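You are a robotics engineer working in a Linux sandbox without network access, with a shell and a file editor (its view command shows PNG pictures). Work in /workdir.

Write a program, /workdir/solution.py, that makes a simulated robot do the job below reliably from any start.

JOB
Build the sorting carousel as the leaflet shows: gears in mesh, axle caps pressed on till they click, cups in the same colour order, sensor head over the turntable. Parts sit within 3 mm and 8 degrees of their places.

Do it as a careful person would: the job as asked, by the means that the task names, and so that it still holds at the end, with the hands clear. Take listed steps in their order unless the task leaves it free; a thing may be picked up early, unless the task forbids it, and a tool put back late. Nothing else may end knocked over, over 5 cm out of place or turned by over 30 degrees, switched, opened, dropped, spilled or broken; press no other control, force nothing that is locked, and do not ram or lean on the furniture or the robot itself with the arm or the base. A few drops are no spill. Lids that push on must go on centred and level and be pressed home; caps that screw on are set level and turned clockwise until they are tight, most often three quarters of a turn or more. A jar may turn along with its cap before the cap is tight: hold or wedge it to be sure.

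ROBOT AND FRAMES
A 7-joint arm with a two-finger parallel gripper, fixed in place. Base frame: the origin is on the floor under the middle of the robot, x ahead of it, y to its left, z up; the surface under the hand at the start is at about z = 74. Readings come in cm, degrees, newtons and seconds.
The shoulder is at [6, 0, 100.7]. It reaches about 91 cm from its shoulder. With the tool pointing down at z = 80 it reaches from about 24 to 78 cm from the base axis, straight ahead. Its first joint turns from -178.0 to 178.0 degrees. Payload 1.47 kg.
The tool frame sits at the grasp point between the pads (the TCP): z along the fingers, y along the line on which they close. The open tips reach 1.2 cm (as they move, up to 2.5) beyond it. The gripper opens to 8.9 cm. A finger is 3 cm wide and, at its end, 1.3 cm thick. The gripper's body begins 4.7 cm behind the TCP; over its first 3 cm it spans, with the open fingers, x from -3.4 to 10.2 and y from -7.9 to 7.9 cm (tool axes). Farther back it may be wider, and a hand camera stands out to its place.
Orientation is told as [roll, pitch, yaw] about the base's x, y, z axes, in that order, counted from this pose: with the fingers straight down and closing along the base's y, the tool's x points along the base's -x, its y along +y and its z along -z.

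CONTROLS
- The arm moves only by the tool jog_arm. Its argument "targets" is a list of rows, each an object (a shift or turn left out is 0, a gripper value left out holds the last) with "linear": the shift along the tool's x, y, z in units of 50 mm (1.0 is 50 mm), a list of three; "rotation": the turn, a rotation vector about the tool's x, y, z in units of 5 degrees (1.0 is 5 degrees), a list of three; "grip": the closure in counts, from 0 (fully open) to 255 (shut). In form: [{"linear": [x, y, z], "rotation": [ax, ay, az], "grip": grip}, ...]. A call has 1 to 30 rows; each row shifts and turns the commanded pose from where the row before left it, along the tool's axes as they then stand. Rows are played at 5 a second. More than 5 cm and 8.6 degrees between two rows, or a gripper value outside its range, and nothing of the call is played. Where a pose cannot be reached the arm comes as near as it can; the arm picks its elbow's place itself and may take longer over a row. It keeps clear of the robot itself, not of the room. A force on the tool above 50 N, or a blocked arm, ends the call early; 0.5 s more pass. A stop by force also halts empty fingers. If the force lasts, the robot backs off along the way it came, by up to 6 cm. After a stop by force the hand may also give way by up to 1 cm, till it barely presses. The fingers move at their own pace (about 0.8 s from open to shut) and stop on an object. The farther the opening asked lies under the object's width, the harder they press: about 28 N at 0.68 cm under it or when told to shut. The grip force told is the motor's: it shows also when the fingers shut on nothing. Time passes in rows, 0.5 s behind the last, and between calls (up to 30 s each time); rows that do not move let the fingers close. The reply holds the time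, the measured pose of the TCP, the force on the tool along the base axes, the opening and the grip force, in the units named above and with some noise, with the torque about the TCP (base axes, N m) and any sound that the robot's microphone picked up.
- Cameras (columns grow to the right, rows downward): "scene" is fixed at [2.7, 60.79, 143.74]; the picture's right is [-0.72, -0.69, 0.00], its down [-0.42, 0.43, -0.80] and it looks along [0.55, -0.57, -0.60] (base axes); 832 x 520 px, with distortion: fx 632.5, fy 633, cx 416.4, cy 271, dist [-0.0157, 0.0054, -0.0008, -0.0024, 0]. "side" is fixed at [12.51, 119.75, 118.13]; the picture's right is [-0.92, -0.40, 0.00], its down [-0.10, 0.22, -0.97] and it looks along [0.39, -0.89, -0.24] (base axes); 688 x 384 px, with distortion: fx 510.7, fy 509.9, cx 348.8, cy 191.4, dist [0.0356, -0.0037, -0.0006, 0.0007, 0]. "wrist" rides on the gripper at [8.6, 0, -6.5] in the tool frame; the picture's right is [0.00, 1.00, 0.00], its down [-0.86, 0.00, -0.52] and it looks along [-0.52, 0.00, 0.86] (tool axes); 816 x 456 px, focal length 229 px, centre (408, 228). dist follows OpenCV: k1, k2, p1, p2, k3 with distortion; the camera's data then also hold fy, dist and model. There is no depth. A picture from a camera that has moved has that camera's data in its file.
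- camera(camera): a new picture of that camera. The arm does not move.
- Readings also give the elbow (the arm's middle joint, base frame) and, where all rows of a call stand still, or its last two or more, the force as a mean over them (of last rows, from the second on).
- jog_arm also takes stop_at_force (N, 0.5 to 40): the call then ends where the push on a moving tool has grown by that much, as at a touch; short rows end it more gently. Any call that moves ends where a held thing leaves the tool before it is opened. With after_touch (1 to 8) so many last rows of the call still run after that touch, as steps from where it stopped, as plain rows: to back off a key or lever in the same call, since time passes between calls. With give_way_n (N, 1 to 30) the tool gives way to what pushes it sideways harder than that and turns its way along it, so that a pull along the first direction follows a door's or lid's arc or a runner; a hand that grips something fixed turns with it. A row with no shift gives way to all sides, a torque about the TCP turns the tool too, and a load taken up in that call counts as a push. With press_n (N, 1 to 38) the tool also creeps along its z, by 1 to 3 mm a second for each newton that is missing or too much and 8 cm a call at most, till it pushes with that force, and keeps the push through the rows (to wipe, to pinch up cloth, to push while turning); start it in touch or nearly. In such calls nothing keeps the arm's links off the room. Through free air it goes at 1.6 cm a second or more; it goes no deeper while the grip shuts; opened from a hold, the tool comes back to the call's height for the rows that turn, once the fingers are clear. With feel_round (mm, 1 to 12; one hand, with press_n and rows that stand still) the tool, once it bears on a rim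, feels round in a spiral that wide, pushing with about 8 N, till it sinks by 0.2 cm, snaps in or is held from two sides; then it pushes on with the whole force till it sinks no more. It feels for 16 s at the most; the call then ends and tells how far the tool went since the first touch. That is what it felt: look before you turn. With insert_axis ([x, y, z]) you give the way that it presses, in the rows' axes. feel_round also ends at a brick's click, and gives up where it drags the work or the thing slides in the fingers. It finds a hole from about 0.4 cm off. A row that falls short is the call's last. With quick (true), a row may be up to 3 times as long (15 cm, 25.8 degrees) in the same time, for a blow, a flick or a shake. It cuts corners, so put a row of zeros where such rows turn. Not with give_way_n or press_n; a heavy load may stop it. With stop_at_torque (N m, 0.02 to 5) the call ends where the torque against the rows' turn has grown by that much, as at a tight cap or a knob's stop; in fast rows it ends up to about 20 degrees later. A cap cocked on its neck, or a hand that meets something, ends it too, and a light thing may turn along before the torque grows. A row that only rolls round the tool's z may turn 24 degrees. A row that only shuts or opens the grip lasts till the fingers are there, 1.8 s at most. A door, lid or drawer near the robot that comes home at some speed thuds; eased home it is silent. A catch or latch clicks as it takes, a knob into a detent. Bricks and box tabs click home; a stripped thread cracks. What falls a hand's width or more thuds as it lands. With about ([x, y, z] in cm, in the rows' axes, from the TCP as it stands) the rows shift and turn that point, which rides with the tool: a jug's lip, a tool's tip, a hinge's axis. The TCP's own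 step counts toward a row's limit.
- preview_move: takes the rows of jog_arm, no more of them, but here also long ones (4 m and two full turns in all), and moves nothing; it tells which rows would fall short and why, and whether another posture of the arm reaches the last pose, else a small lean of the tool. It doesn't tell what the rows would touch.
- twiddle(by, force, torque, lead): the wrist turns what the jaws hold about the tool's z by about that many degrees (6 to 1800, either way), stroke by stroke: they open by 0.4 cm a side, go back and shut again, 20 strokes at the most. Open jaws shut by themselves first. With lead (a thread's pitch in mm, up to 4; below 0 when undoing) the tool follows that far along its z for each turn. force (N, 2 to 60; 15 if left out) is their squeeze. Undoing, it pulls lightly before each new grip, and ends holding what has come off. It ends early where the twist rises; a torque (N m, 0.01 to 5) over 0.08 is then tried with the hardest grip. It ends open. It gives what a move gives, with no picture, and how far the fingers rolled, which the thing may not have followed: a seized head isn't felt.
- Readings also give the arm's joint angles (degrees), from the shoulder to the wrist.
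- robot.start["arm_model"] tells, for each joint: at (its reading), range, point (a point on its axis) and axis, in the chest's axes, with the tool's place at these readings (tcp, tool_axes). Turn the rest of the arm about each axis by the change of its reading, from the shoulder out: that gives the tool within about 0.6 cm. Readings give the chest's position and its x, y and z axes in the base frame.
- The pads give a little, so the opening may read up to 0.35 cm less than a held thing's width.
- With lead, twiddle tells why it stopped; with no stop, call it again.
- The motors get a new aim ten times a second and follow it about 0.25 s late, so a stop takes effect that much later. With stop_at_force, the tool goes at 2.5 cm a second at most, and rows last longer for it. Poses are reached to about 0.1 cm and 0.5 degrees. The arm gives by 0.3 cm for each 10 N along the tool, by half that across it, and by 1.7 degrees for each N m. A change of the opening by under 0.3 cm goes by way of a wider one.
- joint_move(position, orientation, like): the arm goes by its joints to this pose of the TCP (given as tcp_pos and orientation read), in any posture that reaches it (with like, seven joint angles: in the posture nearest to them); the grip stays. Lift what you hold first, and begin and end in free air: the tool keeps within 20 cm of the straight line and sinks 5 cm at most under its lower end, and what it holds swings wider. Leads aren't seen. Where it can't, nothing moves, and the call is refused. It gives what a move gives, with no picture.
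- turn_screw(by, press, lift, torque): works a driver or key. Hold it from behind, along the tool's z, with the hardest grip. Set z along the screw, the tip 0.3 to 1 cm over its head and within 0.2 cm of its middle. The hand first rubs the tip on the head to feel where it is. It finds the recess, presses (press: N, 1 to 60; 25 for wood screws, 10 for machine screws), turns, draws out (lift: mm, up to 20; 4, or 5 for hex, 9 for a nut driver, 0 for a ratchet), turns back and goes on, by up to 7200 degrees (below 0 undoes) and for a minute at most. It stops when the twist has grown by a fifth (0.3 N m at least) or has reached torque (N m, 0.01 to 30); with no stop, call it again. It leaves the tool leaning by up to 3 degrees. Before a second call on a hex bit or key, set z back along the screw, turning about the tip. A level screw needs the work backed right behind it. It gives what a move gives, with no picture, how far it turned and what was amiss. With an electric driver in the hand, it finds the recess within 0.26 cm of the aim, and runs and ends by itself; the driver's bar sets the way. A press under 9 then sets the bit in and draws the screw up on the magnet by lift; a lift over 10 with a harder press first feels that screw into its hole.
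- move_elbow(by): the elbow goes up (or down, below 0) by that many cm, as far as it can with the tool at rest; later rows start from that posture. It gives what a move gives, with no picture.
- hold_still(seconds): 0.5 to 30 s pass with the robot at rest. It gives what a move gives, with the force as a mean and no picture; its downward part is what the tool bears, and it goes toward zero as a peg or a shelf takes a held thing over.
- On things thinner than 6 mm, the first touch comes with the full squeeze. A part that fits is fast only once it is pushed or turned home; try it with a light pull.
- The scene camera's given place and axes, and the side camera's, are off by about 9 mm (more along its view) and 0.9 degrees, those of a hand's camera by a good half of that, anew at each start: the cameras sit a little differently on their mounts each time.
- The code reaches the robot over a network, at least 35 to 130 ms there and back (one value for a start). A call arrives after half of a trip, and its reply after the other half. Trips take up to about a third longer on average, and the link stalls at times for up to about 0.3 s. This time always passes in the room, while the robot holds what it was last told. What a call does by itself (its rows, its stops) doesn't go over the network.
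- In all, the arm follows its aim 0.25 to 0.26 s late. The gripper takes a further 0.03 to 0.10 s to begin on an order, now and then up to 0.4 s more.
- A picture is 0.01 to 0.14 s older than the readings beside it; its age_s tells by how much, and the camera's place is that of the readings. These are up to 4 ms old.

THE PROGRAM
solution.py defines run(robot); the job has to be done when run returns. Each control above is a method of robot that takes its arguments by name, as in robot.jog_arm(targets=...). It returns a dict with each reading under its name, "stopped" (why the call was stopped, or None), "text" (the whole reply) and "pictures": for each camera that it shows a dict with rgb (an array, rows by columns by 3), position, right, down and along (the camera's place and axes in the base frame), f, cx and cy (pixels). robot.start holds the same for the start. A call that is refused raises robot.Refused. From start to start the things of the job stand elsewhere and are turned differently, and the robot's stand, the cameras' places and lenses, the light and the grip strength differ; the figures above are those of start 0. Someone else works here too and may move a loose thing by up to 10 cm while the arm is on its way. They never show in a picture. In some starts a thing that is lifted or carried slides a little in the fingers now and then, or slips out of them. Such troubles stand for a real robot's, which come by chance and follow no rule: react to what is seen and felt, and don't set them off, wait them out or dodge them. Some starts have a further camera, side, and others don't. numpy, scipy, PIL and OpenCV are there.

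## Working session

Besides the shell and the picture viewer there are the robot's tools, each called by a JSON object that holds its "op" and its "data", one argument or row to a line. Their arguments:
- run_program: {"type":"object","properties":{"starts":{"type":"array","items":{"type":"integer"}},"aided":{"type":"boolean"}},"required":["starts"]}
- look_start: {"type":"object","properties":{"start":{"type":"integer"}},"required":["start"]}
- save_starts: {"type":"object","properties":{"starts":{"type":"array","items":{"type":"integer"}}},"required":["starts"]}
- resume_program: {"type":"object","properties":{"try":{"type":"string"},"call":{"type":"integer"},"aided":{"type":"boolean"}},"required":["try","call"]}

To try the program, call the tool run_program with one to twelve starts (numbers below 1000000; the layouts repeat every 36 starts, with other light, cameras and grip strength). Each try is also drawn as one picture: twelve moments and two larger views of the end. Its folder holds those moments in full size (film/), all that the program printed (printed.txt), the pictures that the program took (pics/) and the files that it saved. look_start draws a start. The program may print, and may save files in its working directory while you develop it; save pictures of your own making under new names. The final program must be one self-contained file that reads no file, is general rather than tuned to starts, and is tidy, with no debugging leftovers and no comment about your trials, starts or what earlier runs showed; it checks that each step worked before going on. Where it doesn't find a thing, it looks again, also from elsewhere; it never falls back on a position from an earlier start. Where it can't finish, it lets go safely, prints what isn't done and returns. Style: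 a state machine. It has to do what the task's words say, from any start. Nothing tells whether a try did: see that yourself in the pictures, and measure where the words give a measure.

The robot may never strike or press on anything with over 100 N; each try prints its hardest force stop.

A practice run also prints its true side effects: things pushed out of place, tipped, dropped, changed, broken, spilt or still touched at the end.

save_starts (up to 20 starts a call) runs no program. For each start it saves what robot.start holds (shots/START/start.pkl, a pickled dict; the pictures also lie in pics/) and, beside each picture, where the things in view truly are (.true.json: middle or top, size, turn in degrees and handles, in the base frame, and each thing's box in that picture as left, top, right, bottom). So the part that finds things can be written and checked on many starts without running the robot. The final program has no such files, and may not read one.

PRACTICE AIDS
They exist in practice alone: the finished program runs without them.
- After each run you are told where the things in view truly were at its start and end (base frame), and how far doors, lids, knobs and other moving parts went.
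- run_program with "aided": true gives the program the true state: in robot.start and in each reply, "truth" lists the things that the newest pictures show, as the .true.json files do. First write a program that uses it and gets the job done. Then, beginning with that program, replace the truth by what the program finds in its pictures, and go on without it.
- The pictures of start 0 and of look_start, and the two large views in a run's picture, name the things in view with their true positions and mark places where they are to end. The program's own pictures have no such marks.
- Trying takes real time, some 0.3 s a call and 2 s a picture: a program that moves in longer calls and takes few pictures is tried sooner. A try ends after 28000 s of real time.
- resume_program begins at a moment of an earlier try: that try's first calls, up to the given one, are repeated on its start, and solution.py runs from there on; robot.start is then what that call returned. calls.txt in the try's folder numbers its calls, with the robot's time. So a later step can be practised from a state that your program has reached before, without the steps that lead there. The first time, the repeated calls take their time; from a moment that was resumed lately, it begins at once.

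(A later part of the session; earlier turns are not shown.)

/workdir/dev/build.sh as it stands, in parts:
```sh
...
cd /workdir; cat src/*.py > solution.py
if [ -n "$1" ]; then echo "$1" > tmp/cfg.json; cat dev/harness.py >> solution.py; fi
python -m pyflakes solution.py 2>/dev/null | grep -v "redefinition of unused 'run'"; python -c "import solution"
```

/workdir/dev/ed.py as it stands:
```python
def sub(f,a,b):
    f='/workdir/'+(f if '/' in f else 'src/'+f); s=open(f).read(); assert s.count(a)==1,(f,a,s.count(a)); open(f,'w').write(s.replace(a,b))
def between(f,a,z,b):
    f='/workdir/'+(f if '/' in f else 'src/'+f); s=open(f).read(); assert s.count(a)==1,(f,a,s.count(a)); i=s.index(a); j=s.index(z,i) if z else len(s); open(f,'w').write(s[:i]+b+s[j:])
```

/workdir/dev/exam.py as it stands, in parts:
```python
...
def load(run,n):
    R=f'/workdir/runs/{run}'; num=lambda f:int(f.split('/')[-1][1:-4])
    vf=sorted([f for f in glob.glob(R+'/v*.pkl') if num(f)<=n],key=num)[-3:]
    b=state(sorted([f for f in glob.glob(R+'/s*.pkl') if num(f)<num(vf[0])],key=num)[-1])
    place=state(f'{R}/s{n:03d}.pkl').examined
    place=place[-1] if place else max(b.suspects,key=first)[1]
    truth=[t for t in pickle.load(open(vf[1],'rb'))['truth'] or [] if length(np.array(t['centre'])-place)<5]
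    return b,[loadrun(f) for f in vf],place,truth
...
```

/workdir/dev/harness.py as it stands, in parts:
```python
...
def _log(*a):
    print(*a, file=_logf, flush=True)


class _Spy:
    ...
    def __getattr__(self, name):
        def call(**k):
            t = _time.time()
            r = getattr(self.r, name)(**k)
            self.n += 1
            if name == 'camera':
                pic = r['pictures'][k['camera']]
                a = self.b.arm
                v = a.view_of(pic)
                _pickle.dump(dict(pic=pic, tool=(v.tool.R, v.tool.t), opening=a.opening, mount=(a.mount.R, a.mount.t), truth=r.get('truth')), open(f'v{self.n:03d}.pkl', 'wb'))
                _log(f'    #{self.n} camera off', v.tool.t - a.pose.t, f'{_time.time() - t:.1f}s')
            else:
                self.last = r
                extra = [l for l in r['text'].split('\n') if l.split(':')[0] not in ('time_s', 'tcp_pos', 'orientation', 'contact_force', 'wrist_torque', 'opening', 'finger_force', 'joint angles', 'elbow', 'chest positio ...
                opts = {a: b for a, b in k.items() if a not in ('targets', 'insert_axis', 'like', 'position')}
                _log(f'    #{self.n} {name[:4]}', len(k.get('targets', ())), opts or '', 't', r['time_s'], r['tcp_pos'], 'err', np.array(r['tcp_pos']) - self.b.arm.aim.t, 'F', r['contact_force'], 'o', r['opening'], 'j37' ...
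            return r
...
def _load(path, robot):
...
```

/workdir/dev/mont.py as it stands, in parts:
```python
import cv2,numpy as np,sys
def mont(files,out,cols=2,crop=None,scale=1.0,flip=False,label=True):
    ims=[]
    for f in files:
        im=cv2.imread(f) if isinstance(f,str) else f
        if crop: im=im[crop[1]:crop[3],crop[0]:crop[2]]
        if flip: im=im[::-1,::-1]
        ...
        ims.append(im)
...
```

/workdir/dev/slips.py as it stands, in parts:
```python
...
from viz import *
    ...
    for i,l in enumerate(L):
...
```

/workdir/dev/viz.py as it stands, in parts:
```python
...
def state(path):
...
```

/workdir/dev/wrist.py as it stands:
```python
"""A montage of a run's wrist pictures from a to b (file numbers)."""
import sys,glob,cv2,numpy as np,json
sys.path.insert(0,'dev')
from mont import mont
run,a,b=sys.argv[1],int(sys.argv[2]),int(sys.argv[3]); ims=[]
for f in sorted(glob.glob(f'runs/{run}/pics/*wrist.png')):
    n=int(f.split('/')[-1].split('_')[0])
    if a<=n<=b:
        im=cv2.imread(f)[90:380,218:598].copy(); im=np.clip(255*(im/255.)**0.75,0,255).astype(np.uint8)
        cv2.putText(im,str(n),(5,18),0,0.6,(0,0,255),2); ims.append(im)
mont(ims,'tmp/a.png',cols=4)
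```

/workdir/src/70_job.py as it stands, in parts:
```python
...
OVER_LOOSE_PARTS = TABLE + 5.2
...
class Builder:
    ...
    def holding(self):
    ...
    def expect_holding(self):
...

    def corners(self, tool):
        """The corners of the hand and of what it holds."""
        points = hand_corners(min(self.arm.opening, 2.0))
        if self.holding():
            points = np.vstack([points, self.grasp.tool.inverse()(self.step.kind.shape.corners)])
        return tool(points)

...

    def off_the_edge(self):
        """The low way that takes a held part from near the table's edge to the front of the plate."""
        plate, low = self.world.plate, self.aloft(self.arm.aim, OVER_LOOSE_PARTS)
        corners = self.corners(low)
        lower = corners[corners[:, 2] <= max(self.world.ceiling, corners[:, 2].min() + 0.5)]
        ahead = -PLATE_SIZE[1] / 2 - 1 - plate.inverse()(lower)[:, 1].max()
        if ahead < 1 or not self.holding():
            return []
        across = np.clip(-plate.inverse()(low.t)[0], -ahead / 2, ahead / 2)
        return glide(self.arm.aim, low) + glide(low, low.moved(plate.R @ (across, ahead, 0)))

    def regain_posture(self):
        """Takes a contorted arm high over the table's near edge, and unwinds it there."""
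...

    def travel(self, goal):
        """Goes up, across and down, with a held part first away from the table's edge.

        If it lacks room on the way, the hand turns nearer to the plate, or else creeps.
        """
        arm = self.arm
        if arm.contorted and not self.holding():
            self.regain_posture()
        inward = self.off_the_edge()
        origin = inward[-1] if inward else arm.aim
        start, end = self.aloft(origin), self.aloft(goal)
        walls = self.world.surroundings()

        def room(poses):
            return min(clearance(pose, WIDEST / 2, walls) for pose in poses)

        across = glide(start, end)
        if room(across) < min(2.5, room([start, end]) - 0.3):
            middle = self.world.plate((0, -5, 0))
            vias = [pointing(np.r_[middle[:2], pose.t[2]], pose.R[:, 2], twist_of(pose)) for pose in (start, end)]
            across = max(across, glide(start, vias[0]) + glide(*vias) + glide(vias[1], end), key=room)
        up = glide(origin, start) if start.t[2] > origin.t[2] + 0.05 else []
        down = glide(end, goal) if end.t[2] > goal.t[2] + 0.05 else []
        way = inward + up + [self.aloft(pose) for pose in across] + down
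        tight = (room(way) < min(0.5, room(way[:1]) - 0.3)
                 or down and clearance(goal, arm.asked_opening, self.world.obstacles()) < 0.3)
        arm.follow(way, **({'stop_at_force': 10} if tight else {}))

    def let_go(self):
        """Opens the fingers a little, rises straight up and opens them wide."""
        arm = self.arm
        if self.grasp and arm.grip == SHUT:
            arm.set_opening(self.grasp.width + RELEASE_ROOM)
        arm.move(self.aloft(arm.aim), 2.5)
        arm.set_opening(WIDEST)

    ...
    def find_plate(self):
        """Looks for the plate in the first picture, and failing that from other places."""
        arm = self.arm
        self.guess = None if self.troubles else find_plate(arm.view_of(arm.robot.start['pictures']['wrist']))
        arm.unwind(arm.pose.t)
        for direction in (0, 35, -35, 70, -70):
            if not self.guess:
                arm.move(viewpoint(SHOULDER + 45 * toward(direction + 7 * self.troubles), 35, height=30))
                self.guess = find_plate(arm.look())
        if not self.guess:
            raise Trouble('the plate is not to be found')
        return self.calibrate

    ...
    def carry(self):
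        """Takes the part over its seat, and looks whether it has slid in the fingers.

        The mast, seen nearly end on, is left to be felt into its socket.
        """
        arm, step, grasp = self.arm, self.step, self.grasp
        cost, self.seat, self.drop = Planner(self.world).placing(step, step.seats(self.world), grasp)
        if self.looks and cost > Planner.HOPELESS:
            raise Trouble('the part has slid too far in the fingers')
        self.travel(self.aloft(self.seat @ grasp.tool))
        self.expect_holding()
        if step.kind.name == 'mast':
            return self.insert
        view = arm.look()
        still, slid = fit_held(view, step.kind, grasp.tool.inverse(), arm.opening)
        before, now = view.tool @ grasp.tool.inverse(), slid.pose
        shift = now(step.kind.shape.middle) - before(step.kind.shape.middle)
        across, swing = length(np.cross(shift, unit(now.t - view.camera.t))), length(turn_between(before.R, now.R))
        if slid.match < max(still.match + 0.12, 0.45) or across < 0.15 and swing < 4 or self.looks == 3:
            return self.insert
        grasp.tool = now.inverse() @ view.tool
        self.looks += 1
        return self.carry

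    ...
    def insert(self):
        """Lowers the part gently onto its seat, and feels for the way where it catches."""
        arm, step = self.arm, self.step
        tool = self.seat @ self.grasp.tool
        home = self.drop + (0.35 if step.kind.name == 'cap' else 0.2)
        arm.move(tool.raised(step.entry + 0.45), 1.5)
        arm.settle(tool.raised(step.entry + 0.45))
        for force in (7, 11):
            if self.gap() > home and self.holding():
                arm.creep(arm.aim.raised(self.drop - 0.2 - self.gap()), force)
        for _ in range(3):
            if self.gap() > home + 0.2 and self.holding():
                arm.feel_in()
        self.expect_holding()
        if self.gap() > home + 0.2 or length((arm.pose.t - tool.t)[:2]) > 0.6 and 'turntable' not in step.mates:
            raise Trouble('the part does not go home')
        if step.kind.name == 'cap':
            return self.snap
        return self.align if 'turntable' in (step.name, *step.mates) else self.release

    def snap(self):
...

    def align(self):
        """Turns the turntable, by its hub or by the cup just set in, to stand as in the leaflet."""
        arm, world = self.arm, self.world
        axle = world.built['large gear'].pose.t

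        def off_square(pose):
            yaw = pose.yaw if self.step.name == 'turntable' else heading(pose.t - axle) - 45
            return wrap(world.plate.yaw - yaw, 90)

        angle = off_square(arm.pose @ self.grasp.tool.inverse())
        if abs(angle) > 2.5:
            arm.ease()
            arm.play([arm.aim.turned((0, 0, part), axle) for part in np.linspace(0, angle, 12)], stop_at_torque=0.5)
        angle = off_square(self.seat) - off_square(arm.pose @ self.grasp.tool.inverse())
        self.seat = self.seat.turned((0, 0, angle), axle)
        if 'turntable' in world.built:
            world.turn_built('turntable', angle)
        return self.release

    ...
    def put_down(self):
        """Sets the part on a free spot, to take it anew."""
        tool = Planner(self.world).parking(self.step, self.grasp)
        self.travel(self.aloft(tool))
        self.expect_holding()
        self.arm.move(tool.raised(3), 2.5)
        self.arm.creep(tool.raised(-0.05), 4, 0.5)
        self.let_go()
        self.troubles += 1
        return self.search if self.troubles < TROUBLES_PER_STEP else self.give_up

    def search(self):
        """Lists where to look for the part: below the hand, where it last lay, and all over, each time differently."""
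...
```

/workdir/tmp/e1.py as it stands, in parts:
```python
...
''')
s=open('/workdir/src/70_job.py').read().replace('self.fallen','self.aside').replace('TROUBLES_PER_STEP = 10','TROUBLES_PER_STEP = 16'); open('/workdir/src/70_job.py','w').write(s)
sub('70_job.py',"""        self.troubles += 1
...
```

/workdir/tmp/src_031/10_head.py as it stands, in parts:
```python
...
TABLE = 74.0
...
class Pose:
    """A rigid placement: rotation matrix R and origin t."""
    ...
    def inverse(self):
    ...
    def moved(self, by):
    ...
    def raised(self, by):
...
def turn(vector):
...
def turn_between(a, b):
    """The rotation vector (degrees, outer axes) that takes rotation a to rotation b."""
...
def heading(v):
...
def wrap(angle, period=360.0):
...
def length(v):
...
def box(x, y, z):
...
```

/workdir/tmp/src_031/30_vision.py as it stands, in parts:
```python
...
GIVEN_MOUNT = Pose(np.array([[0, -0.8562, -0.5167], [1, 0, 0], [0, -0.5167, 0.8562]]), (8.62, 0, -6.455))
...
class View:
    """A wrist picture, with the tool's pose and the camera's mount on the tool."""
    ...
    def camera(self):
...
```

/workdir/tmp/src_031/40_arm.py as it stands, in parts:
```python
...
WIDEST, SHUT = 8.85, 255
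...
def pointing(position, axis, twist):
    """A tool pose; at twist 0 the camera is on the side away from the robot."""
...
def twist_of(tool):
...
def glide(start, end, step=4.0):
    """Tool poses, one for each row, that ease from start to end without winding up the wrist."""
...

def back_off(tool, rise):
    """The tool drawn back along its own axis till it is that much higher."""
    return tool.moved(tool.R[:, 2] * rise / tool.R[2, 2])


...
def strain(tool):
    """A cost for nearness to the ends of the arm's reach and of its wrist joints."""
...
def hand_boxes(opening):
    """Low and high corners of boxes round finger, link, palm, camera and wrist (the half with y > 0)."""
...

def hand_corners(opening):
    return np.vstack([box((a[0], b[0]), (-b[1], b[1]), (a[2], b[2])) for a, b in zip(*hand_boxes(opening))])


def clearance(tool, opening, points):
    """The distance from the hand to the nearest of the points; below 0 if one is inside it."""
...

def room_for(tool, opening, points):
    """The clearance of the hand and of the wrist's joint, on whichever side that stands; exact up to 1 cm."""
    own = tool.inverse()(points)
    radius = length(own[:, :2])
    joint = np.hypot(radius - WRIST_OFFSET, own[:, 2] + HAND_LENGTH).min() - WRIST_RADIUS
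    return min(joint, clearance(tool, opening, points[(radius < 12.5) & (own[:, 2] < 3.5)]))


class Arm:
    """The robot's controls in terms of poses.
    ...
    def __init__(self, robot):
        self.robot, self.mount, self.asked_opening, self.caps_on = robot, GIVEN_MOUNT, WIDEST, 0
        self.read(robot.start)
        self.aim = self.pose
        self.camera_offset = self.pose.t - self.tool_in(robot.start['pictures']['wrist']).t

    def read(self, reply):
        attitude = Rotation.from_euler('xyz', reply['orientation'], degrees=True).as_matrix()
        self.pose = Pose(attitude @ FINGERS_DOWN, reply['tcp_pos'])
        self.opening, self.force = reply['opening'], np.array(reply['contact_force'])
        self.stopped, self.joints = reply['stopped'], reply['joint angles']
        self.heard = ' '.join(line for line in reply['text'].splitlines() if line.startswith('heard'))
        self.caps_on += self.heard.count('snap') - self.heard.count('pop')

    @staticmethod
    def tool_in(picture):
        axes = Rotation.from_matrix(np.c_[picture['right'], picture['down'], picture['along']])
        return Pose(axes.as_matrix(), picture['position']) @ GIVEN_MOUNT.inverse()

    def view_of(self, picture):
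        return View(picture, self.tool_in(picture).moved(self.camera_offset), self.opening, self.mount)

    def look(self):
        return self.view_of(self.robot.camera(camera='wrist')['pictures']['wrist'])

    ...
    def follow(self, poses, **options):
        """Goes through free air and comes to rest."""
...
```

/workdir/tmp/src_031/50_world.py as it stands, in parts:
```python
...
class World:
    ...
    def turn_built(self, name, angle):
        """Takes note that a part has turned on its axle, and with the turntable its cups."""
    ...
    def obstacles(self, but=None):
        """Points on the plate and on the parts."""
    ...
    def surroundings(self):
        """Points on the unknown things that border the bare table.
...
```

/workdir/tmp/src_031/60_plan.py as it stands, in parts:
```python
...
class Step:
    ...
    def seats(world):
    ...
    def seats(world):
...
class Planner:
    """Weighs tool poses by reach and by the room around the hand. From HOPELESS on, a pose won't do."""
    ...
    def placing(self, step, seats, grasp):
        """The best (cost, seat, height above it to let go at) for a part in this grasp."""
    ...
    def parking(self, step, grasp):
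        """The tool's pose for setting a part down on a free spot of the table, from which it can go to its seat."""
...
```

```bash
cd /workdir && grep -n "def fit_held" -A32 src/35_find.py; sed -n 1,16p runs/033_start79/log.txt | cut -c1-170
```

```text
353:def fit_held(view, kind, held, opening):
354-    """The fit of a held part where it was, and the likeliest fit anywhere between the fingers."""
355-    def likelihood(fit):
356-        now = view.tool.inverse() @ fit.pose
357-        shift = length(now(kind.shape.middle) - held(kind.shape.middle))
358-        return fit.match - 0.15 * shift - 0.008 * length(turn_between(held.R, now.R))
359-
360-    swung = [[view.tool @ held.turned((0, swing, 0), pinch_point(opening)).moved((x, 0, z))
361-              for x in np.arange(-0.9, 1, 0.15) for z in np.arange(-0.3, 1, 0.3)] for swing in range(-24, 25, 8)]
362-    starts = [held] + [view.tool.inverse() @ best_start(view, kind.shape, poses, 0) for poses in swung]
363-    slid = max((refit_held(view, kind, start, opening, 0.3) for start in with_teeth_spun(kind, starts)), key=likelihood)
364-    return refit_held(view, kind, held, opening, 0.08), slid
began Tue Dec 22 05:01:53 2026
    #1 join 0 {'orientation': [0, 0, -159.41192583845861]} t 4.1 [37.37, 11.79, 107.09] err [ 0.01  0.01 -0.03] F [-0.2, 0.6, -1.0] o 8.87 j37 0.0 0.1 1.2s 
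find_plate [None] ->1 cpu 0.6 
    #2 jog_ 11  t 6.9 [63.51, -0.49, 91.03] err [ 0.01 -0.01  0.03] F [0.8, -0.4, 0.0] o 8.87 j37 -7.8 -4.2 1.2s 
    #3 camera off [-0.   -0.02 -0.02] 1.3s
    #4 jog_ 26  t 12.9 [63.5, -0.38, 89.04] err [-0.    0.1   0.04] F [-0.3, -0.1, -0.3] o 8.87 j37 -26.7 121.3 1.6s 
    #5 camera off [-0.01  0.   -0.  ] 1.3s
    #6 jog_ 15  t 16.6 [63.55, -0.4, 93.0] err [0.05 0.08 0.  ] F [0.0, 0.9, 0.0] o 8.87 j37 -17.2 56.1 1.0s 
    #7 camera off [-0.01 -0.03 -0.01] 1.2s
    #8 jog_ 20  t 21.4 [63.52, -0.4, 93.0] err [0.02 0.08 0.  ] F [0.2, 0.6, -0.3] o 8.87 j37 -1.9 -60.4 1.4s 
    #9 camera off [ 0.01 -0.03 -0.03] 1.4s
    #10 jog_ 15  t 25.2 [63.51, -0.48, 88.97] err [ 0.01 -0.   -0.03] F [-0.5, -0.7, 0.0] o 8.87 j37 8.0 -127.8 1.1s 
    #11 camera off [-0.01  0.03 -0.01] 1.1s
calibrate [None] ->11 cpu 1.1 no report Att
TROUBLE the pictures of the plate do not agree
recover [None] ->11 cpu 0.0 
```

```bash
cd /workdir && cat > dev/offsets.py <<'E'
"""Splits the difference between the tool's reading and the camera's given place into a room part and a tool part."""
import sys,glob; sys.path.insert(0,'/workdir/dev')
from viz import *
for R in sorted(glob.glob('/workdir/runs/'+sys.argv[1])):
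    if not glob.glob(R+'/log.txt'): continue
    A,d,rot=[],[],[]
    for l in open(R+'/log.txt'):
        if l.startswith(('approach','check','survey','calibrate','inspect')):
            n=int(l.split('->')[1].split()[0])
            try: v=pickle.load(open(f'{R}/v{n:03d}.pkl','rb')); b=state(f'{R}/s{n:03d}.pkl')
            except Exception: continue
            t=Arm.tool_in(v['pic']); p=b.arm.pose
            A.append(np.c_[np.eye(3),p.R]); d.append(p.t-t.t); rot.append(turn_between(t.R,p.R)@p.R)
            if len(d)>24: break
    if len(d)<8: continue
    A=np.vstack(A); d=np.hstack(d); x=np.linalg.solve(A.T@A+1e-3*np.eye(6),A.T@d)
    print(R[14:],'room',x[:3].round(2),'tool',x[3:].round(2),'res %.3f'%(d-A@x).std(),'rot',np.mean(rot,0).round(2),np.std(rot,0).round(2),'used',b.arm.camera_offset.round(2))
E
python dev/offsets.py '03[13]*'
```

```text
031_start41 room [ 0.03 -0.07  0.01] tool [-0.01 -0.01  0.01] res 0.018 rot [-0.02  0.04  0.02] [0.04 0.03 0.03] used [ 0.03 -0.06  0.01]
031_start47 room [0.02 0.06 0.04] tool [-0.01 -0.    0.05] res 0.013 rot [0.01 0.05 0.01] [0.04 0.03 0.03] used [0.04 0.08 0.02]
031_start50 room [ 0.07 -0.06  0.01] tool [-0.01 -0.01  0.01] res 0.015 rot [0.   0.01 0.02] [0.04 0.03 0.03] used [ 0.08 -0.05  0.  ]
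031_start53 room [ 0.01 -0.07  0.03] tool [-0.    0.    0.01] res 0.015 rot [ 0.04 -0.03  0.01] [0.06 0.06 0.03] used [-0.   -0.06  0.02]
031_start62 room [ 0.04 -0.01  0.03] tool [-0.02  0.01  0.02] res 0.019 rot [-0.02 -0.02 -0.  ] [0.08 0.04 0.03] used [ 0.04 -0.   -0.  ]
031_start63 room [-0.08 -0.04 -0.05] tool [-0.   -0.   -0.04] res 0.013 rot [0.01 0.03 0.  ] [0.03 0.04 0.03] used [-0.06 -0.05 -0.01]
031_start72 room [-0.06 -0.03  0.04] tool [-0.    0.01  0.04] res 0.017 rot [-0.01  0.01 -0.06] [0.05 0.04 0.03] used [-0.03 -0.03 -0.01]
031_start73 room [0.05 0.03 0.01] tool [-0.01  0.    0.02] res 0.015 rot [ 0.01  0.07 -0.02] [0.05 0.05 0.03] used [ 0.05  0.06 -0.01]
031_start74 room [ 0.06 -0.05  0.02] tool [-0.01  0.    0.02] res 0.012 rot [-0.    0.08 -0.04] [0.05 0.04 0.03] used [ 0.05 -0.06  0.01]
031_start75 room [-0.08 -0.02  0.  ] tool [-0. -0. -0.] res 0.016 rot [-0.05  0.01  0.07] [0.04 0.05 0.03] used [-0.06 -0.05 -0.03]
031_start76 room [ 0.06 -0.05  0.04] tool [-0.01  0.01  0.03] res 0.015 rot [ 0.01  0.01 -0.1 ] [0.05 0.04 0.03] used [ 0.08 -0.03  0.02]
031_start77 room [-0.06  0.01 -0.04] tool [-0.01  0.02 -0.03] res 0.012 rot [ 0.    0.03 -0.1 ] [0.03 0.03 0.03] used [-0.07  0.04  0.01]
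033_start29 room [-0.06 -0.05  0.03] tool [-0.18  0.01 -0.08] res 0.017 rot [ 0.04  0.02 -0.1 ] [0.04 0.06 0.03] used [ 0.16 -0.03  0.1 ]
033_start31 room [-0.06 -0.    0.  ] tool [-0.01 -0.    0.  ] res 0.016 rot [0.04 0.03 0.02] [0.04 0.04 0.02] used [-0.08 -0.02  0.01]
033_start34 room [ 0.05 -0.07  0.  ] tool [-0.18  0.01 -0.09] res 0.014 rot [ 0.01  0.04 -0.02] [0.03 0.04 0.03] used [ 0.23 -0.06  0.12]
033_start65 room [-0.06 -0.05  0.1 ] tool [-0.02  0.01  0.11] res 0.016 rot [ 0.04  0.09 -0.03] [0.09 0.07 0.03] used [-0.05 -0.03  0.03]
033_start79 room [ 0.03 -0.07 -0.01] tool [-0.01 -0.   -0.02] res 0.014 rot [-0.    0.01  0.03] [0.04 0.03 0.03] used [ 0.04 -0.07 -0.01]
033_start82 room [ 0.06 -0.01 -0.02] tool [-0.01 -0.01 -0.02] res 0.013 rot [0.05 0.04 0.04] [0.05 0.06 0.03] used [ 0.07 -0.01 -0.01]
033_start83 room [-0.06  0.05  0.08] tool [-0.01 -0.01  0.08] res 0.015 rot [ 0.02 -0.    0.06] [0.04 0.05 0.02] used [-0.05  0.05  0.01]
033_start84 room [-0.06  0.03  0.01] tool [-0.01  0.    0.01] res 0.017 rot [-0.08  0.03 -0.05] [0.06 0.09 0.04] used [-0.03  0.05  0.  ]
```

```bash
cd /workdir && python - <<'E'
import glob,re,numpy as np,pickle
dev=[]
for f in glob.glob('runs/03[013]*/log.txt'):
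    if 'start29' in f or 'start34' in f: continue
    o=np.array([[float(x) for x in re.search(r'off \[([^\]]*)\]',l).group(1).split()] for l in open(f) if 'camera off' in l])
    dev+=list(np.linalg.norm(o-np.median(o,0),axis=1))
print(len(dev),np.percentile(dev,[50,90,99,99.9,100]).round(3))
for f in sorted(glob.glob('runs/00*/*.pkl'))[:400]:
    try: d=pickle.load(open(f,'rb'))
    except Exception: continue
    if isinstance(d,dict) and ('pictures' in d or 'text' in d): print(f,list(d)); break
E
grep -l "camera" runs/00[1-5]*/printed.txt | head -3; grep -h -A3 -i "age_s\|'camera'" runs/001*/printed.txt | cut -c1-300 | head -12
python - <<'E'
import json,glob
for f in sorted(glob.glob('/workdir/runs/032_start31/pics/*wrist.json'))[12:48]:
    d=json.load(open(f)); print(f[-14:-11],d['position'],end='; ')
E
python dev/wrist.py 032_start31 55 135
```

```text
2916 [0.028 0.046 0.066 0.088 0.112]
runs/003_start0/c0.pkl ['stopped', 'text', 'taken', 'truth', 'pic']
035 [58.91, 8.33, 89.62]; 043 [76.06, 8.25, 95.28]; 050 [75.96, 8.19, 95.27]; 053 [65.22, 32.6, 88.24]; 064 [70.39, 11.48, 93.45]; 067 [60.3, 35.14, 93.7]; 069 [47.86, 25.8, 93.61]; 072 [60.11, 18.57, 93.54]; 074 [49.27, 9.61, 93.54]; 091 [65.07, -32.75, 93.62]; 094 [61.19, -25.67, 93.6]; 096 [70.46, -36.36, 93.66]; 100 [49.85, -37.11, 93.39]; 103 [84.06, -22.29, 89.79]; 111 [75.04, 10.4, 95.38]; 119 [75.07, 10.16, 95.16]; 122 [52.0, 20.82, 88.14]; 132 [69.2, 4.52, 93.49]; 134 [49.31, 13.51, 93.49]; 136 [48.18, 0.65, 97.5]; 138 [51.74, 32.03, 97.33]; 141 [70.23, 30.13, 98.18]; 143 [66.38, 0.22, 97.98]; 145 [65.88, -30.65, 98.17]; 147 [46.27, -31.46, 97.54]; 150 [70.76, -34.07, 88.16]; 160 [66.13, -31.77, 93.58]; 162 [65.73, -34.12, 93.54]; 164 [56.18, 16.34, 97.73]; 166 [55.31, 45.24, 97.26]; 168 [65.58, 38.87,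 97.99]; 170 [75.06, 15.95, 98.03]; 173 [75.57, -14.4, 98.04]; 175 [60.77, -16.31, 97.45]; 177 [65.87, -24.04, 92.69]; 179 [75.29, -33.88, 95.95]; grep: runs/001*/printed.txt: No such file or directory
```

View /workdir/tmp/a.png

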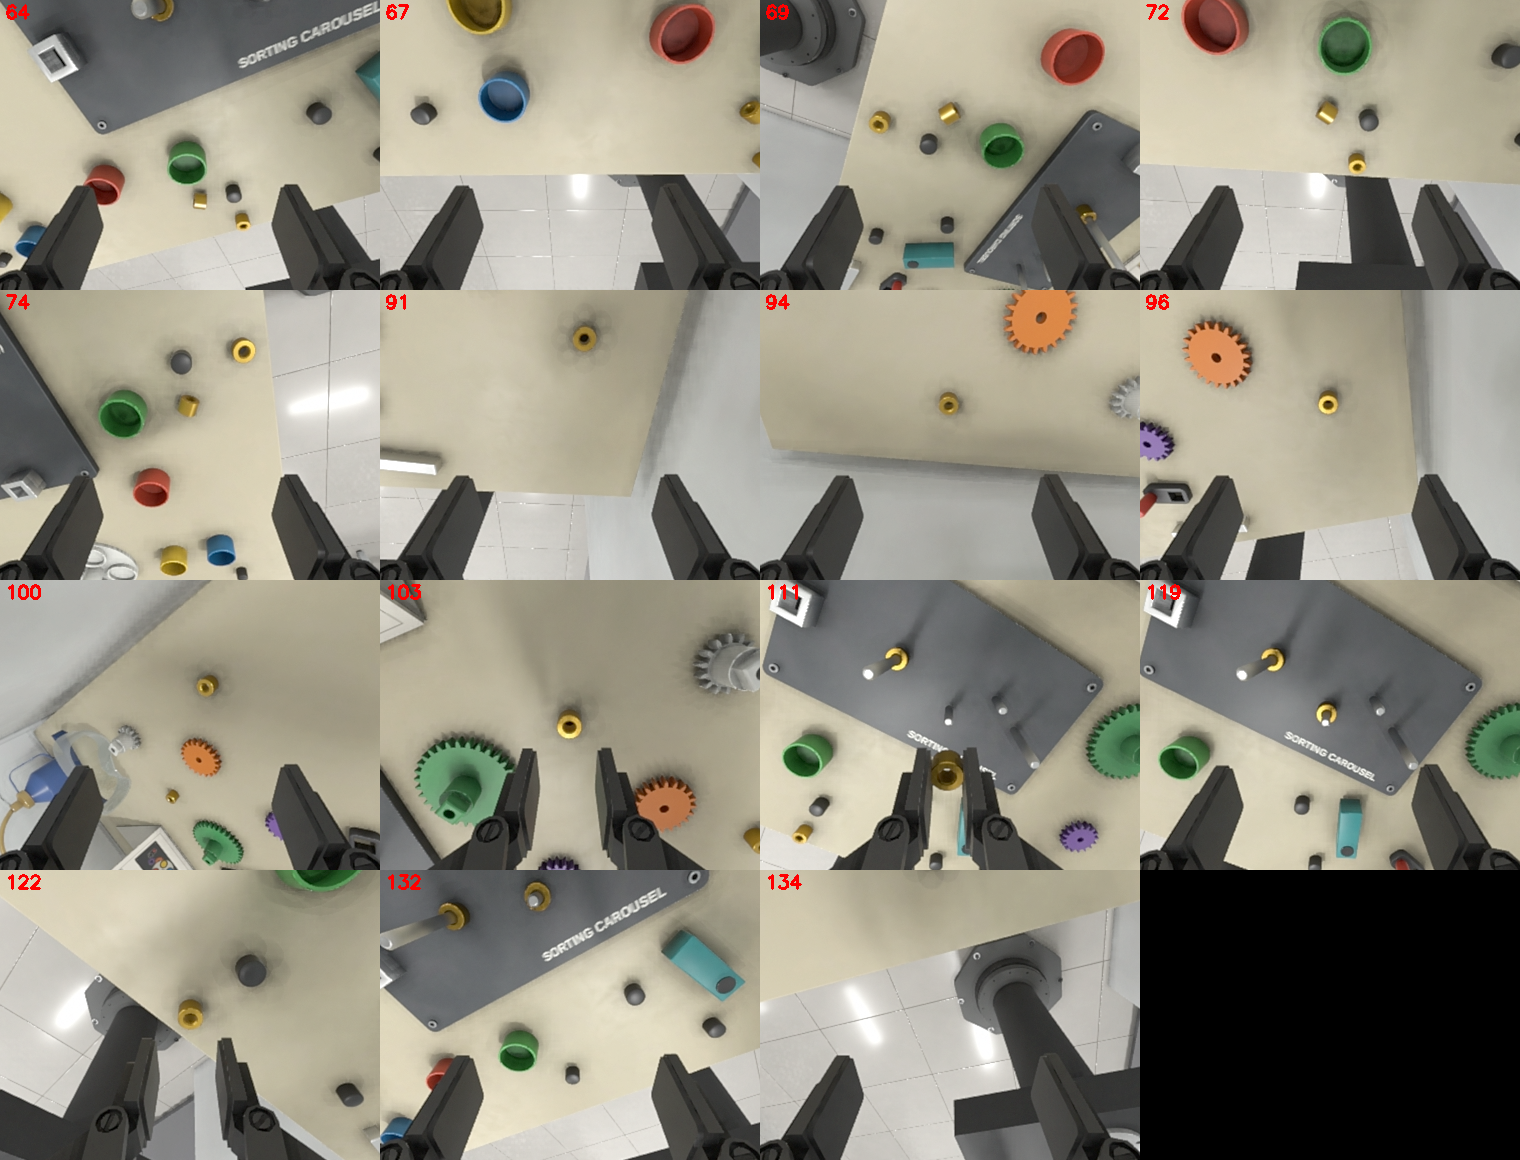

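```bash
cd /workdir && python -c "
import pickle; d=pickle.load(open('runs/003_start0/c0.pkl','rb')); print(d['text'][:500], d['taken'])"; python dev/slips.py 033 | cut -c1-170
```

```text
taken 
033 31 bush for t row 9 from [30.  7.] stop [28.  6. 14.] edge -27.0 [24.27  2.11  1.91] askew 89 low 1.01
033 31 mast       row 7 from [ 20. -22.] stop [ 18. -17.   8.] edge -27.0 [ 24.19 -22.64   0.7 ] askew 0 low 0.00
033 34 mast       row 13 from [ 24. -22.] stop [ 19. -13.  13.] edge -27.0 [ 18.3  -14.61   0.7 ] askew 0 low 0.00
033 65 bush for t row 21 from [  3. -16.] stop [ 3. -2. 13.] edge -27.0 [ 2.43 -3.39  1.81] askew 1 low 1.10
033 79 bush for t row 8 from [-7. 12.] stop [-7. 12. 13.] edge -27.0 [-9.44 12.41  0.69] askew 0 low 0.00
033 79 crank      row 9 from [ 15. -23.] stop [ 10. -13.   8.] edge -27.0 [ 15.95 -17.67   1.79] askew 0 low 0.00
033 84 blue cup   row 12 from [-16. -22.] stop [-11. -13.  11.] edge -27.0 [-13.16 -16.21   1.19] askew 0 low 0.00
```

```bash
cd /workdir && cp -r src tmp/src_033 && python - <<'E'
import sys; sys.path.insert(0,'dev')
from ed import *
f='src/40_arm.py'
sub(f,'''        self.camera_offset = self.pose.t - self.tool_in(robot.start['pictures']['wrist']).t
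''','')
between(f,'    @staticmethod\n    def tool_in','    def look(self):','''    def view_of(self, reply):
        return View(reply['pictures']['wrist'], self.pose, self.opening, self.mount)

''')
sub(f,"self.view_of(self.robot.camera(camera='wrist')['pictures']['wrist'])","self.view_of(self.robot.camera(camera='wrist'))")
sub(f,'''def hand_corners(opening):
    return np.vstack([box((a[0], b[0]), (-b[1], b[1]), (a[2], b[2])) for a, b in zip(*hand_boxes(opening))])
''','''def hand_bodies(opening):
    return [box((a[0], b[0]), (-b[1], b[1]), (a[2], b[2])) for a, b in zip(*hand_boxes(opening))]


def hand_corners(opening):
    return np.vstack(hand_bodies(opening))
''')
f='src/70_job.py'
sub(f,"arm.view_of(arm.robot.start['pictures']['wrist'])","arm.view_of(arm.robot.start)")
between(f,'    def corners(self, tool):','    def off_the_edge','''    def bodies(self):
        """The corners of each piece of the hand, and of what it holds, in the tool's frame."""
        if self.holding():
            return hand_bodies(self.arm.opening) + [self.grasp.tool.inverse()(self.step.kind.shape.corners)]
        return hand_bodies(min(self.arm.opening, 2.0))

    def corners(self, tool):
        return tool(np.vstack(self.bodies()))

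    def at_height(self, tool, height):
        """This tool pose, raised or lowered till the lowest of the corners is at that height."""
        return tool.raised(height - self.corners(tool)[:, 2].min())

    def aloft(self, tool, height=None):
        """This tool pose, raised if need be to pass over everything, or at some other height."""
        return max(tool, self.at_height(tool, height or self.world.ceiling), key=lambda pose: pose.t[2])

    def lowered(self, way, obstacles):
        """A way across, made as low as these obstacles allow, so that a part that slips doesn't fall far."""
        way, height = [self.at_height(pose, 0) for pose in way], OVER_LOOSE_PARTS
        for body in self.bodies():
            swept = np.vstack([pose(body) for pose in way])
            sides = ConvexHull(swept[:, :2]).equations
            below = (obstacles[:, :2] @ sides[:, :2].T + sides[:, 2]).max(1) < 2
            height = max(height, obstacles[below, 2].max(initial=0) + 1.3 - swept[:, 2].min())
        return [pose.raised(min(height, self.world.ceiling)) for pose in way]

''')
sub(f,'''        if ahead < 1 or not self.holding():
''','''        if ahead < 1:
''')
between(f,'    def travel(self, goal):','    def let_go','''    def crossing(self, origin, goal, walls):
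        """A way over everything, from above one pose to above another. To gain room, the hand turns over the plate."""
        start, end = self.aloft(origin), self.aloft(goal)
        ways = [glide(start, end)]
        if room_along(ways[0], walls) < min(2.5, room_along([start, end], walls) - 0.3):
            middle = self.world.plate((0, -5, 0))
            vias = [pointing(np.r_[middle[:2], pose.t[2]], pose.R[:, 2], twist_of(pose)) for pose in (start, end)]
            ways.append(glide(start, vias[0]) + glide(*vias) + glide(vias[1], end))
        return [start] + [self.aloft(pose) for pose in max(ways, key=lambda way: room_along(way, walls))]

    def go_along(self, way, walls, tight=False):
        """Follows a way; where it lacks room, gently and only till something is touched."""
        tight = tight or room_along(way, walls) < min(0.5, room_along(way[:1], walls) - 0.3)
        self.arm.follow(way, **({'stop_at_force': 10} if tight else {}))

    def travel(self, goal):
        """Takes the empty hand up, across and down."""
        arm, walls = self.arm, self.world.surroundings()
        if arm.contorted:
            self.regain_posture()
        start, *across = self.crossing(arm.aim, goal, walls)
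        down = hoist(across[-1], goal)
        tight = down and clearance(goal, arm.asked_opening, self.world.obstacles()) < 0.3
        self.go_along(hoist(arm.aim, start) + across + down, walls, tight)

    def transport(self, goal):
        """Takes the held part away from the table's edge, up and across, and stops above the goal."""
        way, walls = [self.arm.aim] + self.off_the_edge(), self.world.surroundings()
        start, *across = self.lowered(self.crossing(way[-1], goal, walls), np.vstack([self.world.obstacles(), walls]))
        self.go_along(way[1:] + hoist(way[-1], start) + across, walls)
        self.expect_holding()

''')
sub(f,'''        self.travel(self.aloft(self.seat @ grasp.tool))
        self.expect_holding()
''','''        self.transport(self.seat @ grasp.tool)
''')
sub(f,'''        self.travel(self.aloft(tool))
        self.expect_holding()
''','''        self.transport(tool)
''')
sub(f,'''        return self.align if 'turntable' in (step.name, *step.mates) else self.release
''','''        return self.align if step.mates and not step.kind.pitch else self.release
''')
between(f,'    def align(self):','        angle = off_square(arm.pose @','''    def align(self):
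        """Turns the part just set in, and with it the one that it sits on, to stand as in the leaflet."""
        arm, world, (mate,) = self.arm, self.world, self.step.mates
        axle = world.built[mate].pose.t

        def off_square(pose):
            yaw = heading(pose.t - axle) - 45 if mate == 'turntable' else pose.yaw
            return wrap(world.plate.yaw - yaw, 90)

''')
sub(f,'''        if 'turntable' in world.built:
            world.turn_built('turntable', angle)
''','''        world.turn_built(mate, angle)
''')
f='src/40_arm.py'
sub(f,'''def back_off(tool, rise):''','''def hoist(start, end):
    """The rows, if any are needed, from a pose to one straight above or below it."""
    return glide(start, end) if abs(end.t[2] - start.t[2]) > 0.05 else []


def back_off(tool, rise):''')
sub(f,'''def room_for(tool, opening, points):''','''def room_along(way, points):
    return min(clearance(tool, WIDEST / 2, points) for tool in way)


def room_for(tool, opening, points):''')
sub('dev/harness.py',"v = a.view_of(pic)","v = a.view_of(r)")
sub('dev/harness.py',"_log(f'    #{self.n} camera off', v.tool.t - a.pose.t, f'{_time.time() - t:.1f}s')","_log(f'    #{self.n} camera off', (np.array(pic['position']) - a.pose.t) @ a.pose.R - GIVEN_MOUNT.t, f'{_time.time() - t:.1f}s')")
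E
dev/build.sh '{}'; awk 'length>120' src/*.py; grep -n "tool_in\|camera_offset\|Rotation\." src/*.py
cat > dev/lower.py <<'E'
"""Every recorded carry, planned anew: height, row limits, reach and true room, sampled finely."""
import sys,glob,collections,time; sys.path.insert(0,'/workdir/dev')
from viz import *
rows=[]; T=0
for R in sorted(glob.glob('/workdir/runs/03[13]*')):
    for l in open(R+'/log.txt'):
        if not l.startswith(('pick [','recover [')): continue
        n=int(l.split('->')[1].split()[0])
        b,name,_=S._load(f'{R}/s{n:03d}.pkl',None)
        if name not in('carry','put_down') or not b.holding(): continue
        goal=Planner(b.world).placing(b.step,b.step.seats(b.world),b.grasp)[1]@b.grasp.tool if name=='carry' else Planner(b.world).parking(b.step,b.grasp)
        got=[]; b.arm.follow=lambda way,**o: got.append((way,o))
        t=time.process_time(); b.transport(goal); T+=time.process_time()-t
        way,o=got[0]; full=[b.arm.aim]+way
        step=max(length(p.t-q.t) for p,q in zip(full,full[1:])); rot=max(length(turn_between(p.R,q.R)) for p,q in zip(full,full[1:]))
        k=next(i for i,p in enumerate(full+[goal.moved((9,0,0))]) if length((p.t-full[0].t)[:2])>0.05); full=full[k-1:]
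        fine=[Pose(turn(f*turn_between(p.R,q.R))@p.R,p.t+f*(q.t-p.t)) for p,q in zip(full,full[1:]) for f in (0,.33,.66)]+full[-1:]
        obs=b.world.obstacles(); obs=obs[obs[:,2]>TABLE+2]; tree=cKDTree(obs); sh=b.step.kind.shape
        own=b.grasp.tool.inverse()(np.vstack([sh.corners,sh.corners*(.5,.5,1),sh.corners*(0,0,1)]))
        hand=min(room_for(p,b.grasp.width,obs) for p in fine); part=min(tree.query(p(own))[0].min() for p in fine)
        rows.append((R[14:],name,b.step.name,b.corners(way[-1])[:,2].min()-TABLE,step,rot,hand,part,max(strain(p) for p in way)-max(strain(b.arm.aim),strain(goal)),length((way[-1].t-goal.t)[:2]),way[-1].t[2]-goal.t[2]-(b.step.entry if name=='carry' else 0),bool(o)))
f=lambda r:' '.join(f'{x:.1f}' if isinstance(x,float) else str(x) for x in r)
print(len(rows),'cpu',T/len(rows),'tight',sum(r[-1] for r in rows))
H=collections.defaultdict(list)
for r in rows: H[r[2] if r[1]=='carry' else 'put'].append(r[3])
print({k:round(float(np.mean(v)),1) for k,v in H.items()})
for i,t,s in((4,'step',-1),(5,'rot',-1),(6,'hand',1),(7,'part',1),(8,'strain',-1),(9,'xy',-1),(10,'over entry',1)):
    print(t); [print('  ',f(r)) for r in sorted(rows,key=lambda r:s*r[i])[:2]]
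E
time python dev/lower.py
```

```text
src/10_head.py:58:    return Rotation.from_matrix(b @ a.T).as_rotvec(degrees=True)
src/35_find.py:270:    over = [R for R in Rotation.create_group('O').as_matrix() if abs(abs(R) @ size - size).max() < 0.25]
src/40_arm.py:151:        attitude = Rotation.from_euler('xyz', reply['orientation'], degrees=True).as_matrix()
435 cpu 0.22867632025747198 tight 0
{'bush for the large gear': 10.6, 'bush for the medium gear': 8.0, 'bush for the small gear': 9.2, 'bush for the pinion': 9.0, 'large gear': 10.6, 'medium gear': 8.7, 'small gear': 8.8, 'pinion': 8.8, 'cap for the medium gear': 8.3, 'cap for the small gear': 8.8, 'turntable': 10.6, 'crank': 8.7, 'cap for the large gear': 10.6, 'cap for the pinion': 10.4, 'red cup': 11.3, 'green cup': 11.3, 'blue cup': 11.3, 'yellow cup': 11.3, 'mast': 11.3, 'sensor head': 12.4, 'put': 9.9}
step
   031_start63 carry small gear 8.7 4.0 3.6 6.2 1.3 0.0 0.0 4.3 False
   031_start50 carry sensor head 12.4 4.0 2.3 23.7 1.3 0.0 0.0 1.2 False
rot
   033_start31 carry mast 11.3 2.9 7.9 2.1 2.2 -0.0 0.0 8.3 False
   033_start31 carry mast 11.3 2.8 7.9 2.2 2.2 -0.0 0.0 8.3 False
hand
   031_start62 carry bush for the medium gear 7.2 2.6 6.9 1.5 2.8 0.0 0.0 2.8 False
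   031_start73 carry small gear 8.7 3.2 4.5 1.7 1.3 -0.1 0.0 4.3 False
part
   031_start74 carry sensor head 12.4 2.6 7.0 23.0 1.3 0.0 0.0 1.2 False
   031_start50 carry pinion 8.7 3.9 6.8 6.3 1.3 0.0 0.0 1.3 False
strain
   033_start34 carry mast 11.3 3.1 6.9 5.2 1.6 9.8 0.0 8.3 False
   033_start82 carry turntable 10.6 3.1 5.9 25.0 1.3 0.5 0.0 1.3 False
xy
   031_start77 carry mast 11.3 3.3 6.3 5.6 1.8 -0.0 0.0 8.3 False
   031_start41 carry bush for the pinion 10.6 3.7 3.8 23.2 1.3 0.0 0.0 3.2 False
over entry
   031_start41 carry sensor head 12.4 3.7 5.4 5.4 1.3 0.1 0.0 1.2 False
   031_start50 carry sensor head 12.4 4.0 2.3 23.7 1.3 0.0 0.0 1.2 False
real	5m39.766s
user	6m23.248s
sys	0m1.646s
```

```bash
cd /workdir && python - <<'E'
import sys; sys.path.insert(0,'dev')
from ed import *
f='src/70_job.py'
between(f,'    def lowered(self, way, obstacles):','    def off_the_edge','''    def passing_height(self, stretch, obstacles):
        """The height at which hand and part clear the obstacles along a stretch of way, given at height 0."""
        height = OVER_LOOSE_PARTS
        for body in self.bodies():
            swept = np.vstack([pose(body) for pose in stretch])
            sides = ConvexHull(swept[:, :2]).equations
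            below = (obstacles[:, :2] @ sides[:, :2].T + sides[:, 2]).max(1) < 2
            height = max(height, obstacles[below, 2].max(initial=0) + 1.3 - swept[:, 2].min())
        return min(height, self.world.ceiling)

    def lowered(self, way, obstacles):
        """A way across that rises, gently, only where it must, so that a part that slips doesn't fall far."""
        way = [self.at_height(pose, 0) for pose in way]
        obstacles = obstacles[obstacles[:, 2] > OVER_LOOSE_PARTS - 1.3]
        needs = [self.passing_height(way[max(k - 1, 0):k + 2], obstacles) for k in range(len(way))]
        along = np.cumsum([0] + [length(b.t - a.t) for a, b in zip(way, way[1:])])
        return [pose.raised(max(needs - 0.5 * abs(along - here))) for pose, here in zip(way, along)]

''')
sub('dev/lower.py',"sorted(glob.glob('/workdir/runs/03[13]*'))","sorted(glob.glob('/workdir/runs/03[13]*'))[::3]")
sub('dev/lower.py',"b.corners(way[-1])[:,2].min()-TABLE","np.mean([b.corners(p)[:,2].min()-TABLE for p in full])")
E
dev/build.sh '{}'; awk 'length>120' src/*.py; time python dev/lower.py
```

```text
165 cpu 0.3158549787575753 tight 0
{'bush for the large gear': 8.7, 'bush for the medium gear': 6.5, 'bush for the small gear': 7.2, 'bush for the pinion': 7.0, 'large gear': 8.5, 'medium gear': 6.9, 'small gear': 6.7, 'pinion': 6.9, 'cap for the medium gear': 7.1, 'cap for the small gear': 7.0, 'turntable': 8.2, 'crank': 6.7, 'cap for the large gear': 7.9, 'cap for the pinion': 7.4, 'red cup': 8.4, 'green cup': 8.4, 'blue cup': 7.7, 'yellow cup': 7.9, 'mast': 8.8, 'sensor head': 9.8, 'put': 8.7}
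step
   033_start83 carry yellow cup 7.3 4.5 5.1 5.4 1.5 0.0 0.0 4.9 False
   031_start41 carry large gear 8.6 4.4 3.1 9.6 1.3 0.1 0.0 1.3 False
rot
   033_start83 carry mast 8.4 2.6 7.5 2.7 2.1 -0.1 0.0 6.8 False
   031_start53 carry cap for the pinion 7.3 3.9 7.3 2.3 1.3 0.0 0.0 2.8 False
hand
   031_start72 carry cap for the small gear 6.7 2.6 6.8 1.5 1.6 0.0 0.0 4.0 False
   031_start53 carry cap for the medium gear 5.7 2.6 6.8 1.8 2.3 0.0 0.0 2.6 False
part
   031_start75 carry cap for the medium gear 6.1 2.6 6.7 2.3 1.3 0.0 0.0 1.3 False
   031_start53 carry sensor head 10.0 2.6 7.0 4.3 1.3 0.0 0.0 1.2 False
strain
   031_start41 carry large gear 8.6 4.4 3.1 9.6 1.3 0.1 0.0 1.3 False
   031_start72 carry bush for the medium gear 9.2 4.3 3.0 2.3 2.4 0.1 0.0 6.0 False
xy
   031_start41 carry bush for the pinion 7.7 4.1 3.8 4.1 1.3 0.0 0.0 1.3 False
   031_start53 carry yellow cup 7.2 4.1 0.3 4.7 1.6 0.0 0.0 4.9 False
over entry
   031_start41 carry sensor head 8.4 2.6 5.4 5.3 1.3 -0.0 0.0 1.2 False
   031_start53 carry sensor head 10.0 2.6 7.0 4.3 1.3 0.0 0.0 1.2 False
real	2m25.886s
user	2m33.743s
sys	0m1.156s
```

```bash
cd /workdir && sed -i 's/max(needs - 0.5 \* abs(along - here))/max(needs - 0.4 * abs(along - here))/' src/70_job.py && dev/build.sh '{}' && python -c "import solution" && sed -n 24,135p src/70_job.py
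```

```text
        self.drop, self.troubles, self.looks, self.vain_presses, self.aside = 0.0, 0, 0, 0, False
        self.failed, self.lookouts, self.suspects, self.examined, self.reviewed = [], [], [], [], []

    # ------------------------------------------------------------ getting about

    def holding(self):
        return bool(self.grasp) and self.arm.grip == SHUT and abs(self.arm.opening + 0.1 - self.grasp.width) < 0.5

    def expect_holding(self):
        if not self.holding():
            raise Trouble('the part has left the fingers')

    def bodies(self):
        """The corners of each piece of the hand, and of what it holds, in the tool's frame."""
        if self.holding():
            return hand_bodies(self.arm.opening) + [self.grasp.tool.inverse()(self.step.kind.shape.corners)]
        return hand_bodies(min(self.arm.opening, 2.0))

    def corners(self, tool):
        return tool(np.vstack(self.bodies()))

    def at_height(self, tool, height):
        """This tool pose, raised or lowered till the lowest of the corners is at that height."""
        return tool.raised(height - self.corners(tool)[:, 2].min())

    def aloft(self, tool, height=None):
        """This tool pose, raised if need be to pass over everything, or at some other height."""
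        return max(tool, self.at_height(tool, height or self.world.ceiling), key=lambda pose: pose.t[2])

    def passing_height(self, stretch, obstacles):
        """The height at which hand and part clear the obstacles along a stretch of way, given at height 0."""
        height = OVER_LOOSE_PARTS
        for body in self.bodies():
            swept = np.vstack([pose(body) for pose in stretch])
            sides = ConvexHull(swept[:, :2]).equations
            below = (obstacles[:, :2] @ sides[:, :2].T + sides[:, 2]).max(1) < 2
            height = max(height, obstacles[below, 2].max(initial=0) + 1.3 - swept[:, 2].min())
        return min(height, self.world.ceiling)

    def lowered(self, way, obstacles):
        """A way across that rises, gently, only where it must, so that a part that slips doesn't fall far."""
        way = [self.at_height(pose, 0) for pose in way]
        obstacles = obstacles[obstacles[:, 2] > OVER_LOOSE_PARTS - 1.3]
        needs = [self.passing_height(way[max(k - 1, 0):k + 2], obstacles) for k in range(len(way))]
        along = np.cumsum([0] + [length(b.t - a.t) for a, b in zip(way, way[1:])])
        return [pose.raised(max(needs - 0.4 * abs(along - here))) for pose, here in zip(way, along)]

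    def off_the_edge(self):
        """The low way that takes a held part from near the table's edge to the front of the plate."""
        plate, low = self.world.plate, self.aloft(self.arm.aim, OVER_LOOSE_PARTS)
        corners = self.corners(low)
        lower = corners[corners[:, 2] <= max(self.world.ceiling, corners[:, 2].min() + 0.5)]
        ahead = -PLATE_SIZE[1] / 2 - 1 - plate.inverse()(lower)[:, 1].max()
        if ahead < 1:
            return []
        across = np.clip(-plate.inverse()(low.t)[0], -ahead / 2, ahead / 2)
        return glide(self.arm.aim, low) + glide(low, low.moved(plate.R @ (across, ahead, 0)))

    def regain_posture(self):
        """Takes a contorted arm high over the table's near edge, and unwinds it there."""
        arm, home = self.arm, self.world.plate((0, self.world.near_edge + 8, 30))
        arm.play(glide(arm.aim, Pose(arm.aim.R, np.r_[arm.aim.t[:2], home[2]]), 3))
        arm.play(glide(arm.aim, reaching(home, 0, 0), 3))
        with contextlib.suppress(arm.robot.Refused):
            arm.unwind(home)

    def crossing(self, origin, goal, walls):
        """A way over everything, from above one pose to above another. To gain room, the hand turns over the plate."""
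        start, end = self.aloft(origin), self.aloft(goal)
        ways = [glide(start, end)]
        if room_along(ways[0], walls) < min(2.5, room_along([start, end], walls) - 0.3):
            middle = self.world.plate((0, -5, 0))
            vias = [pointing(np.r_[middle[:2], pose.t[2]], pose.R[:, 2], twist_of(pose)) for pose in (start, end)]
            ways.append(glide(start, vias[0]) + glide(*vias) + glide(vias[1], end))
        return [start] + [self.aloft(pose) for pose in max(ways, key=lambda way: room_along(way, walls))]

    def go_along(self, way, walls, tight=False):
        """Follows a way; where it lacks room, gently and only till something is touched."""
        tight = tight or room_along(way, walls) < min(0.5, room_along(way[:1], walls) - 0.3)
        self.arm.follow(way, **({'stop_at_force': 10} if tight else {}))

    def travel(self, goal):
        """Takes the empty hand up, across and down."""
        arm, walls = self.arm, self.world.surroundings()
        if arm.contorted:
            self.regain_posture()
        start, *across = self.crossing(arm.aim, goal, walls)
        down = hoist(across[-1], goal)
        tight = down and clearance(goal, arm.asked_opening, self.world.obstacles()) < 0.3
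        self.go_along(hoist(arm.aim, start) + across + down, walls, tight)

    def transport(self, goal):
        """Takes the held part away from the table's edge, up and across, and stops above the goal."""
        way, walls = [self.arm.aim] + self.off_the_edge(), self.world.surroundings()
        start, *across = self.lowered(self.crossing(way[-1], goal, walls), np.vstack([self.world.obstacles(), walls]))
        self.go_along(way[1:] + hoist(way[-1], start) + across, walls)
        self.expect_holding()

    def let_go(self):
        """Opens the fingers a little, rises straight up and opens them wide."""
        arm = self.arm
        if self.grasp and arm.grip == SHUT:
            arm.set_opening(self.grasp.width + RELEASE_ROOM)
        arm.move(self.aloft(arm.aim), 2.5)
        arm.set_opening(WIDEST)

    def lookout(self, place, twist=0, back=5):
        """A tool pose low over a place, which leans or rises as far as the reach and the room make it.

        The farther it stands back, the more squarely the camera looks down.
        """
        planner, options = Planner(self.world), []
```

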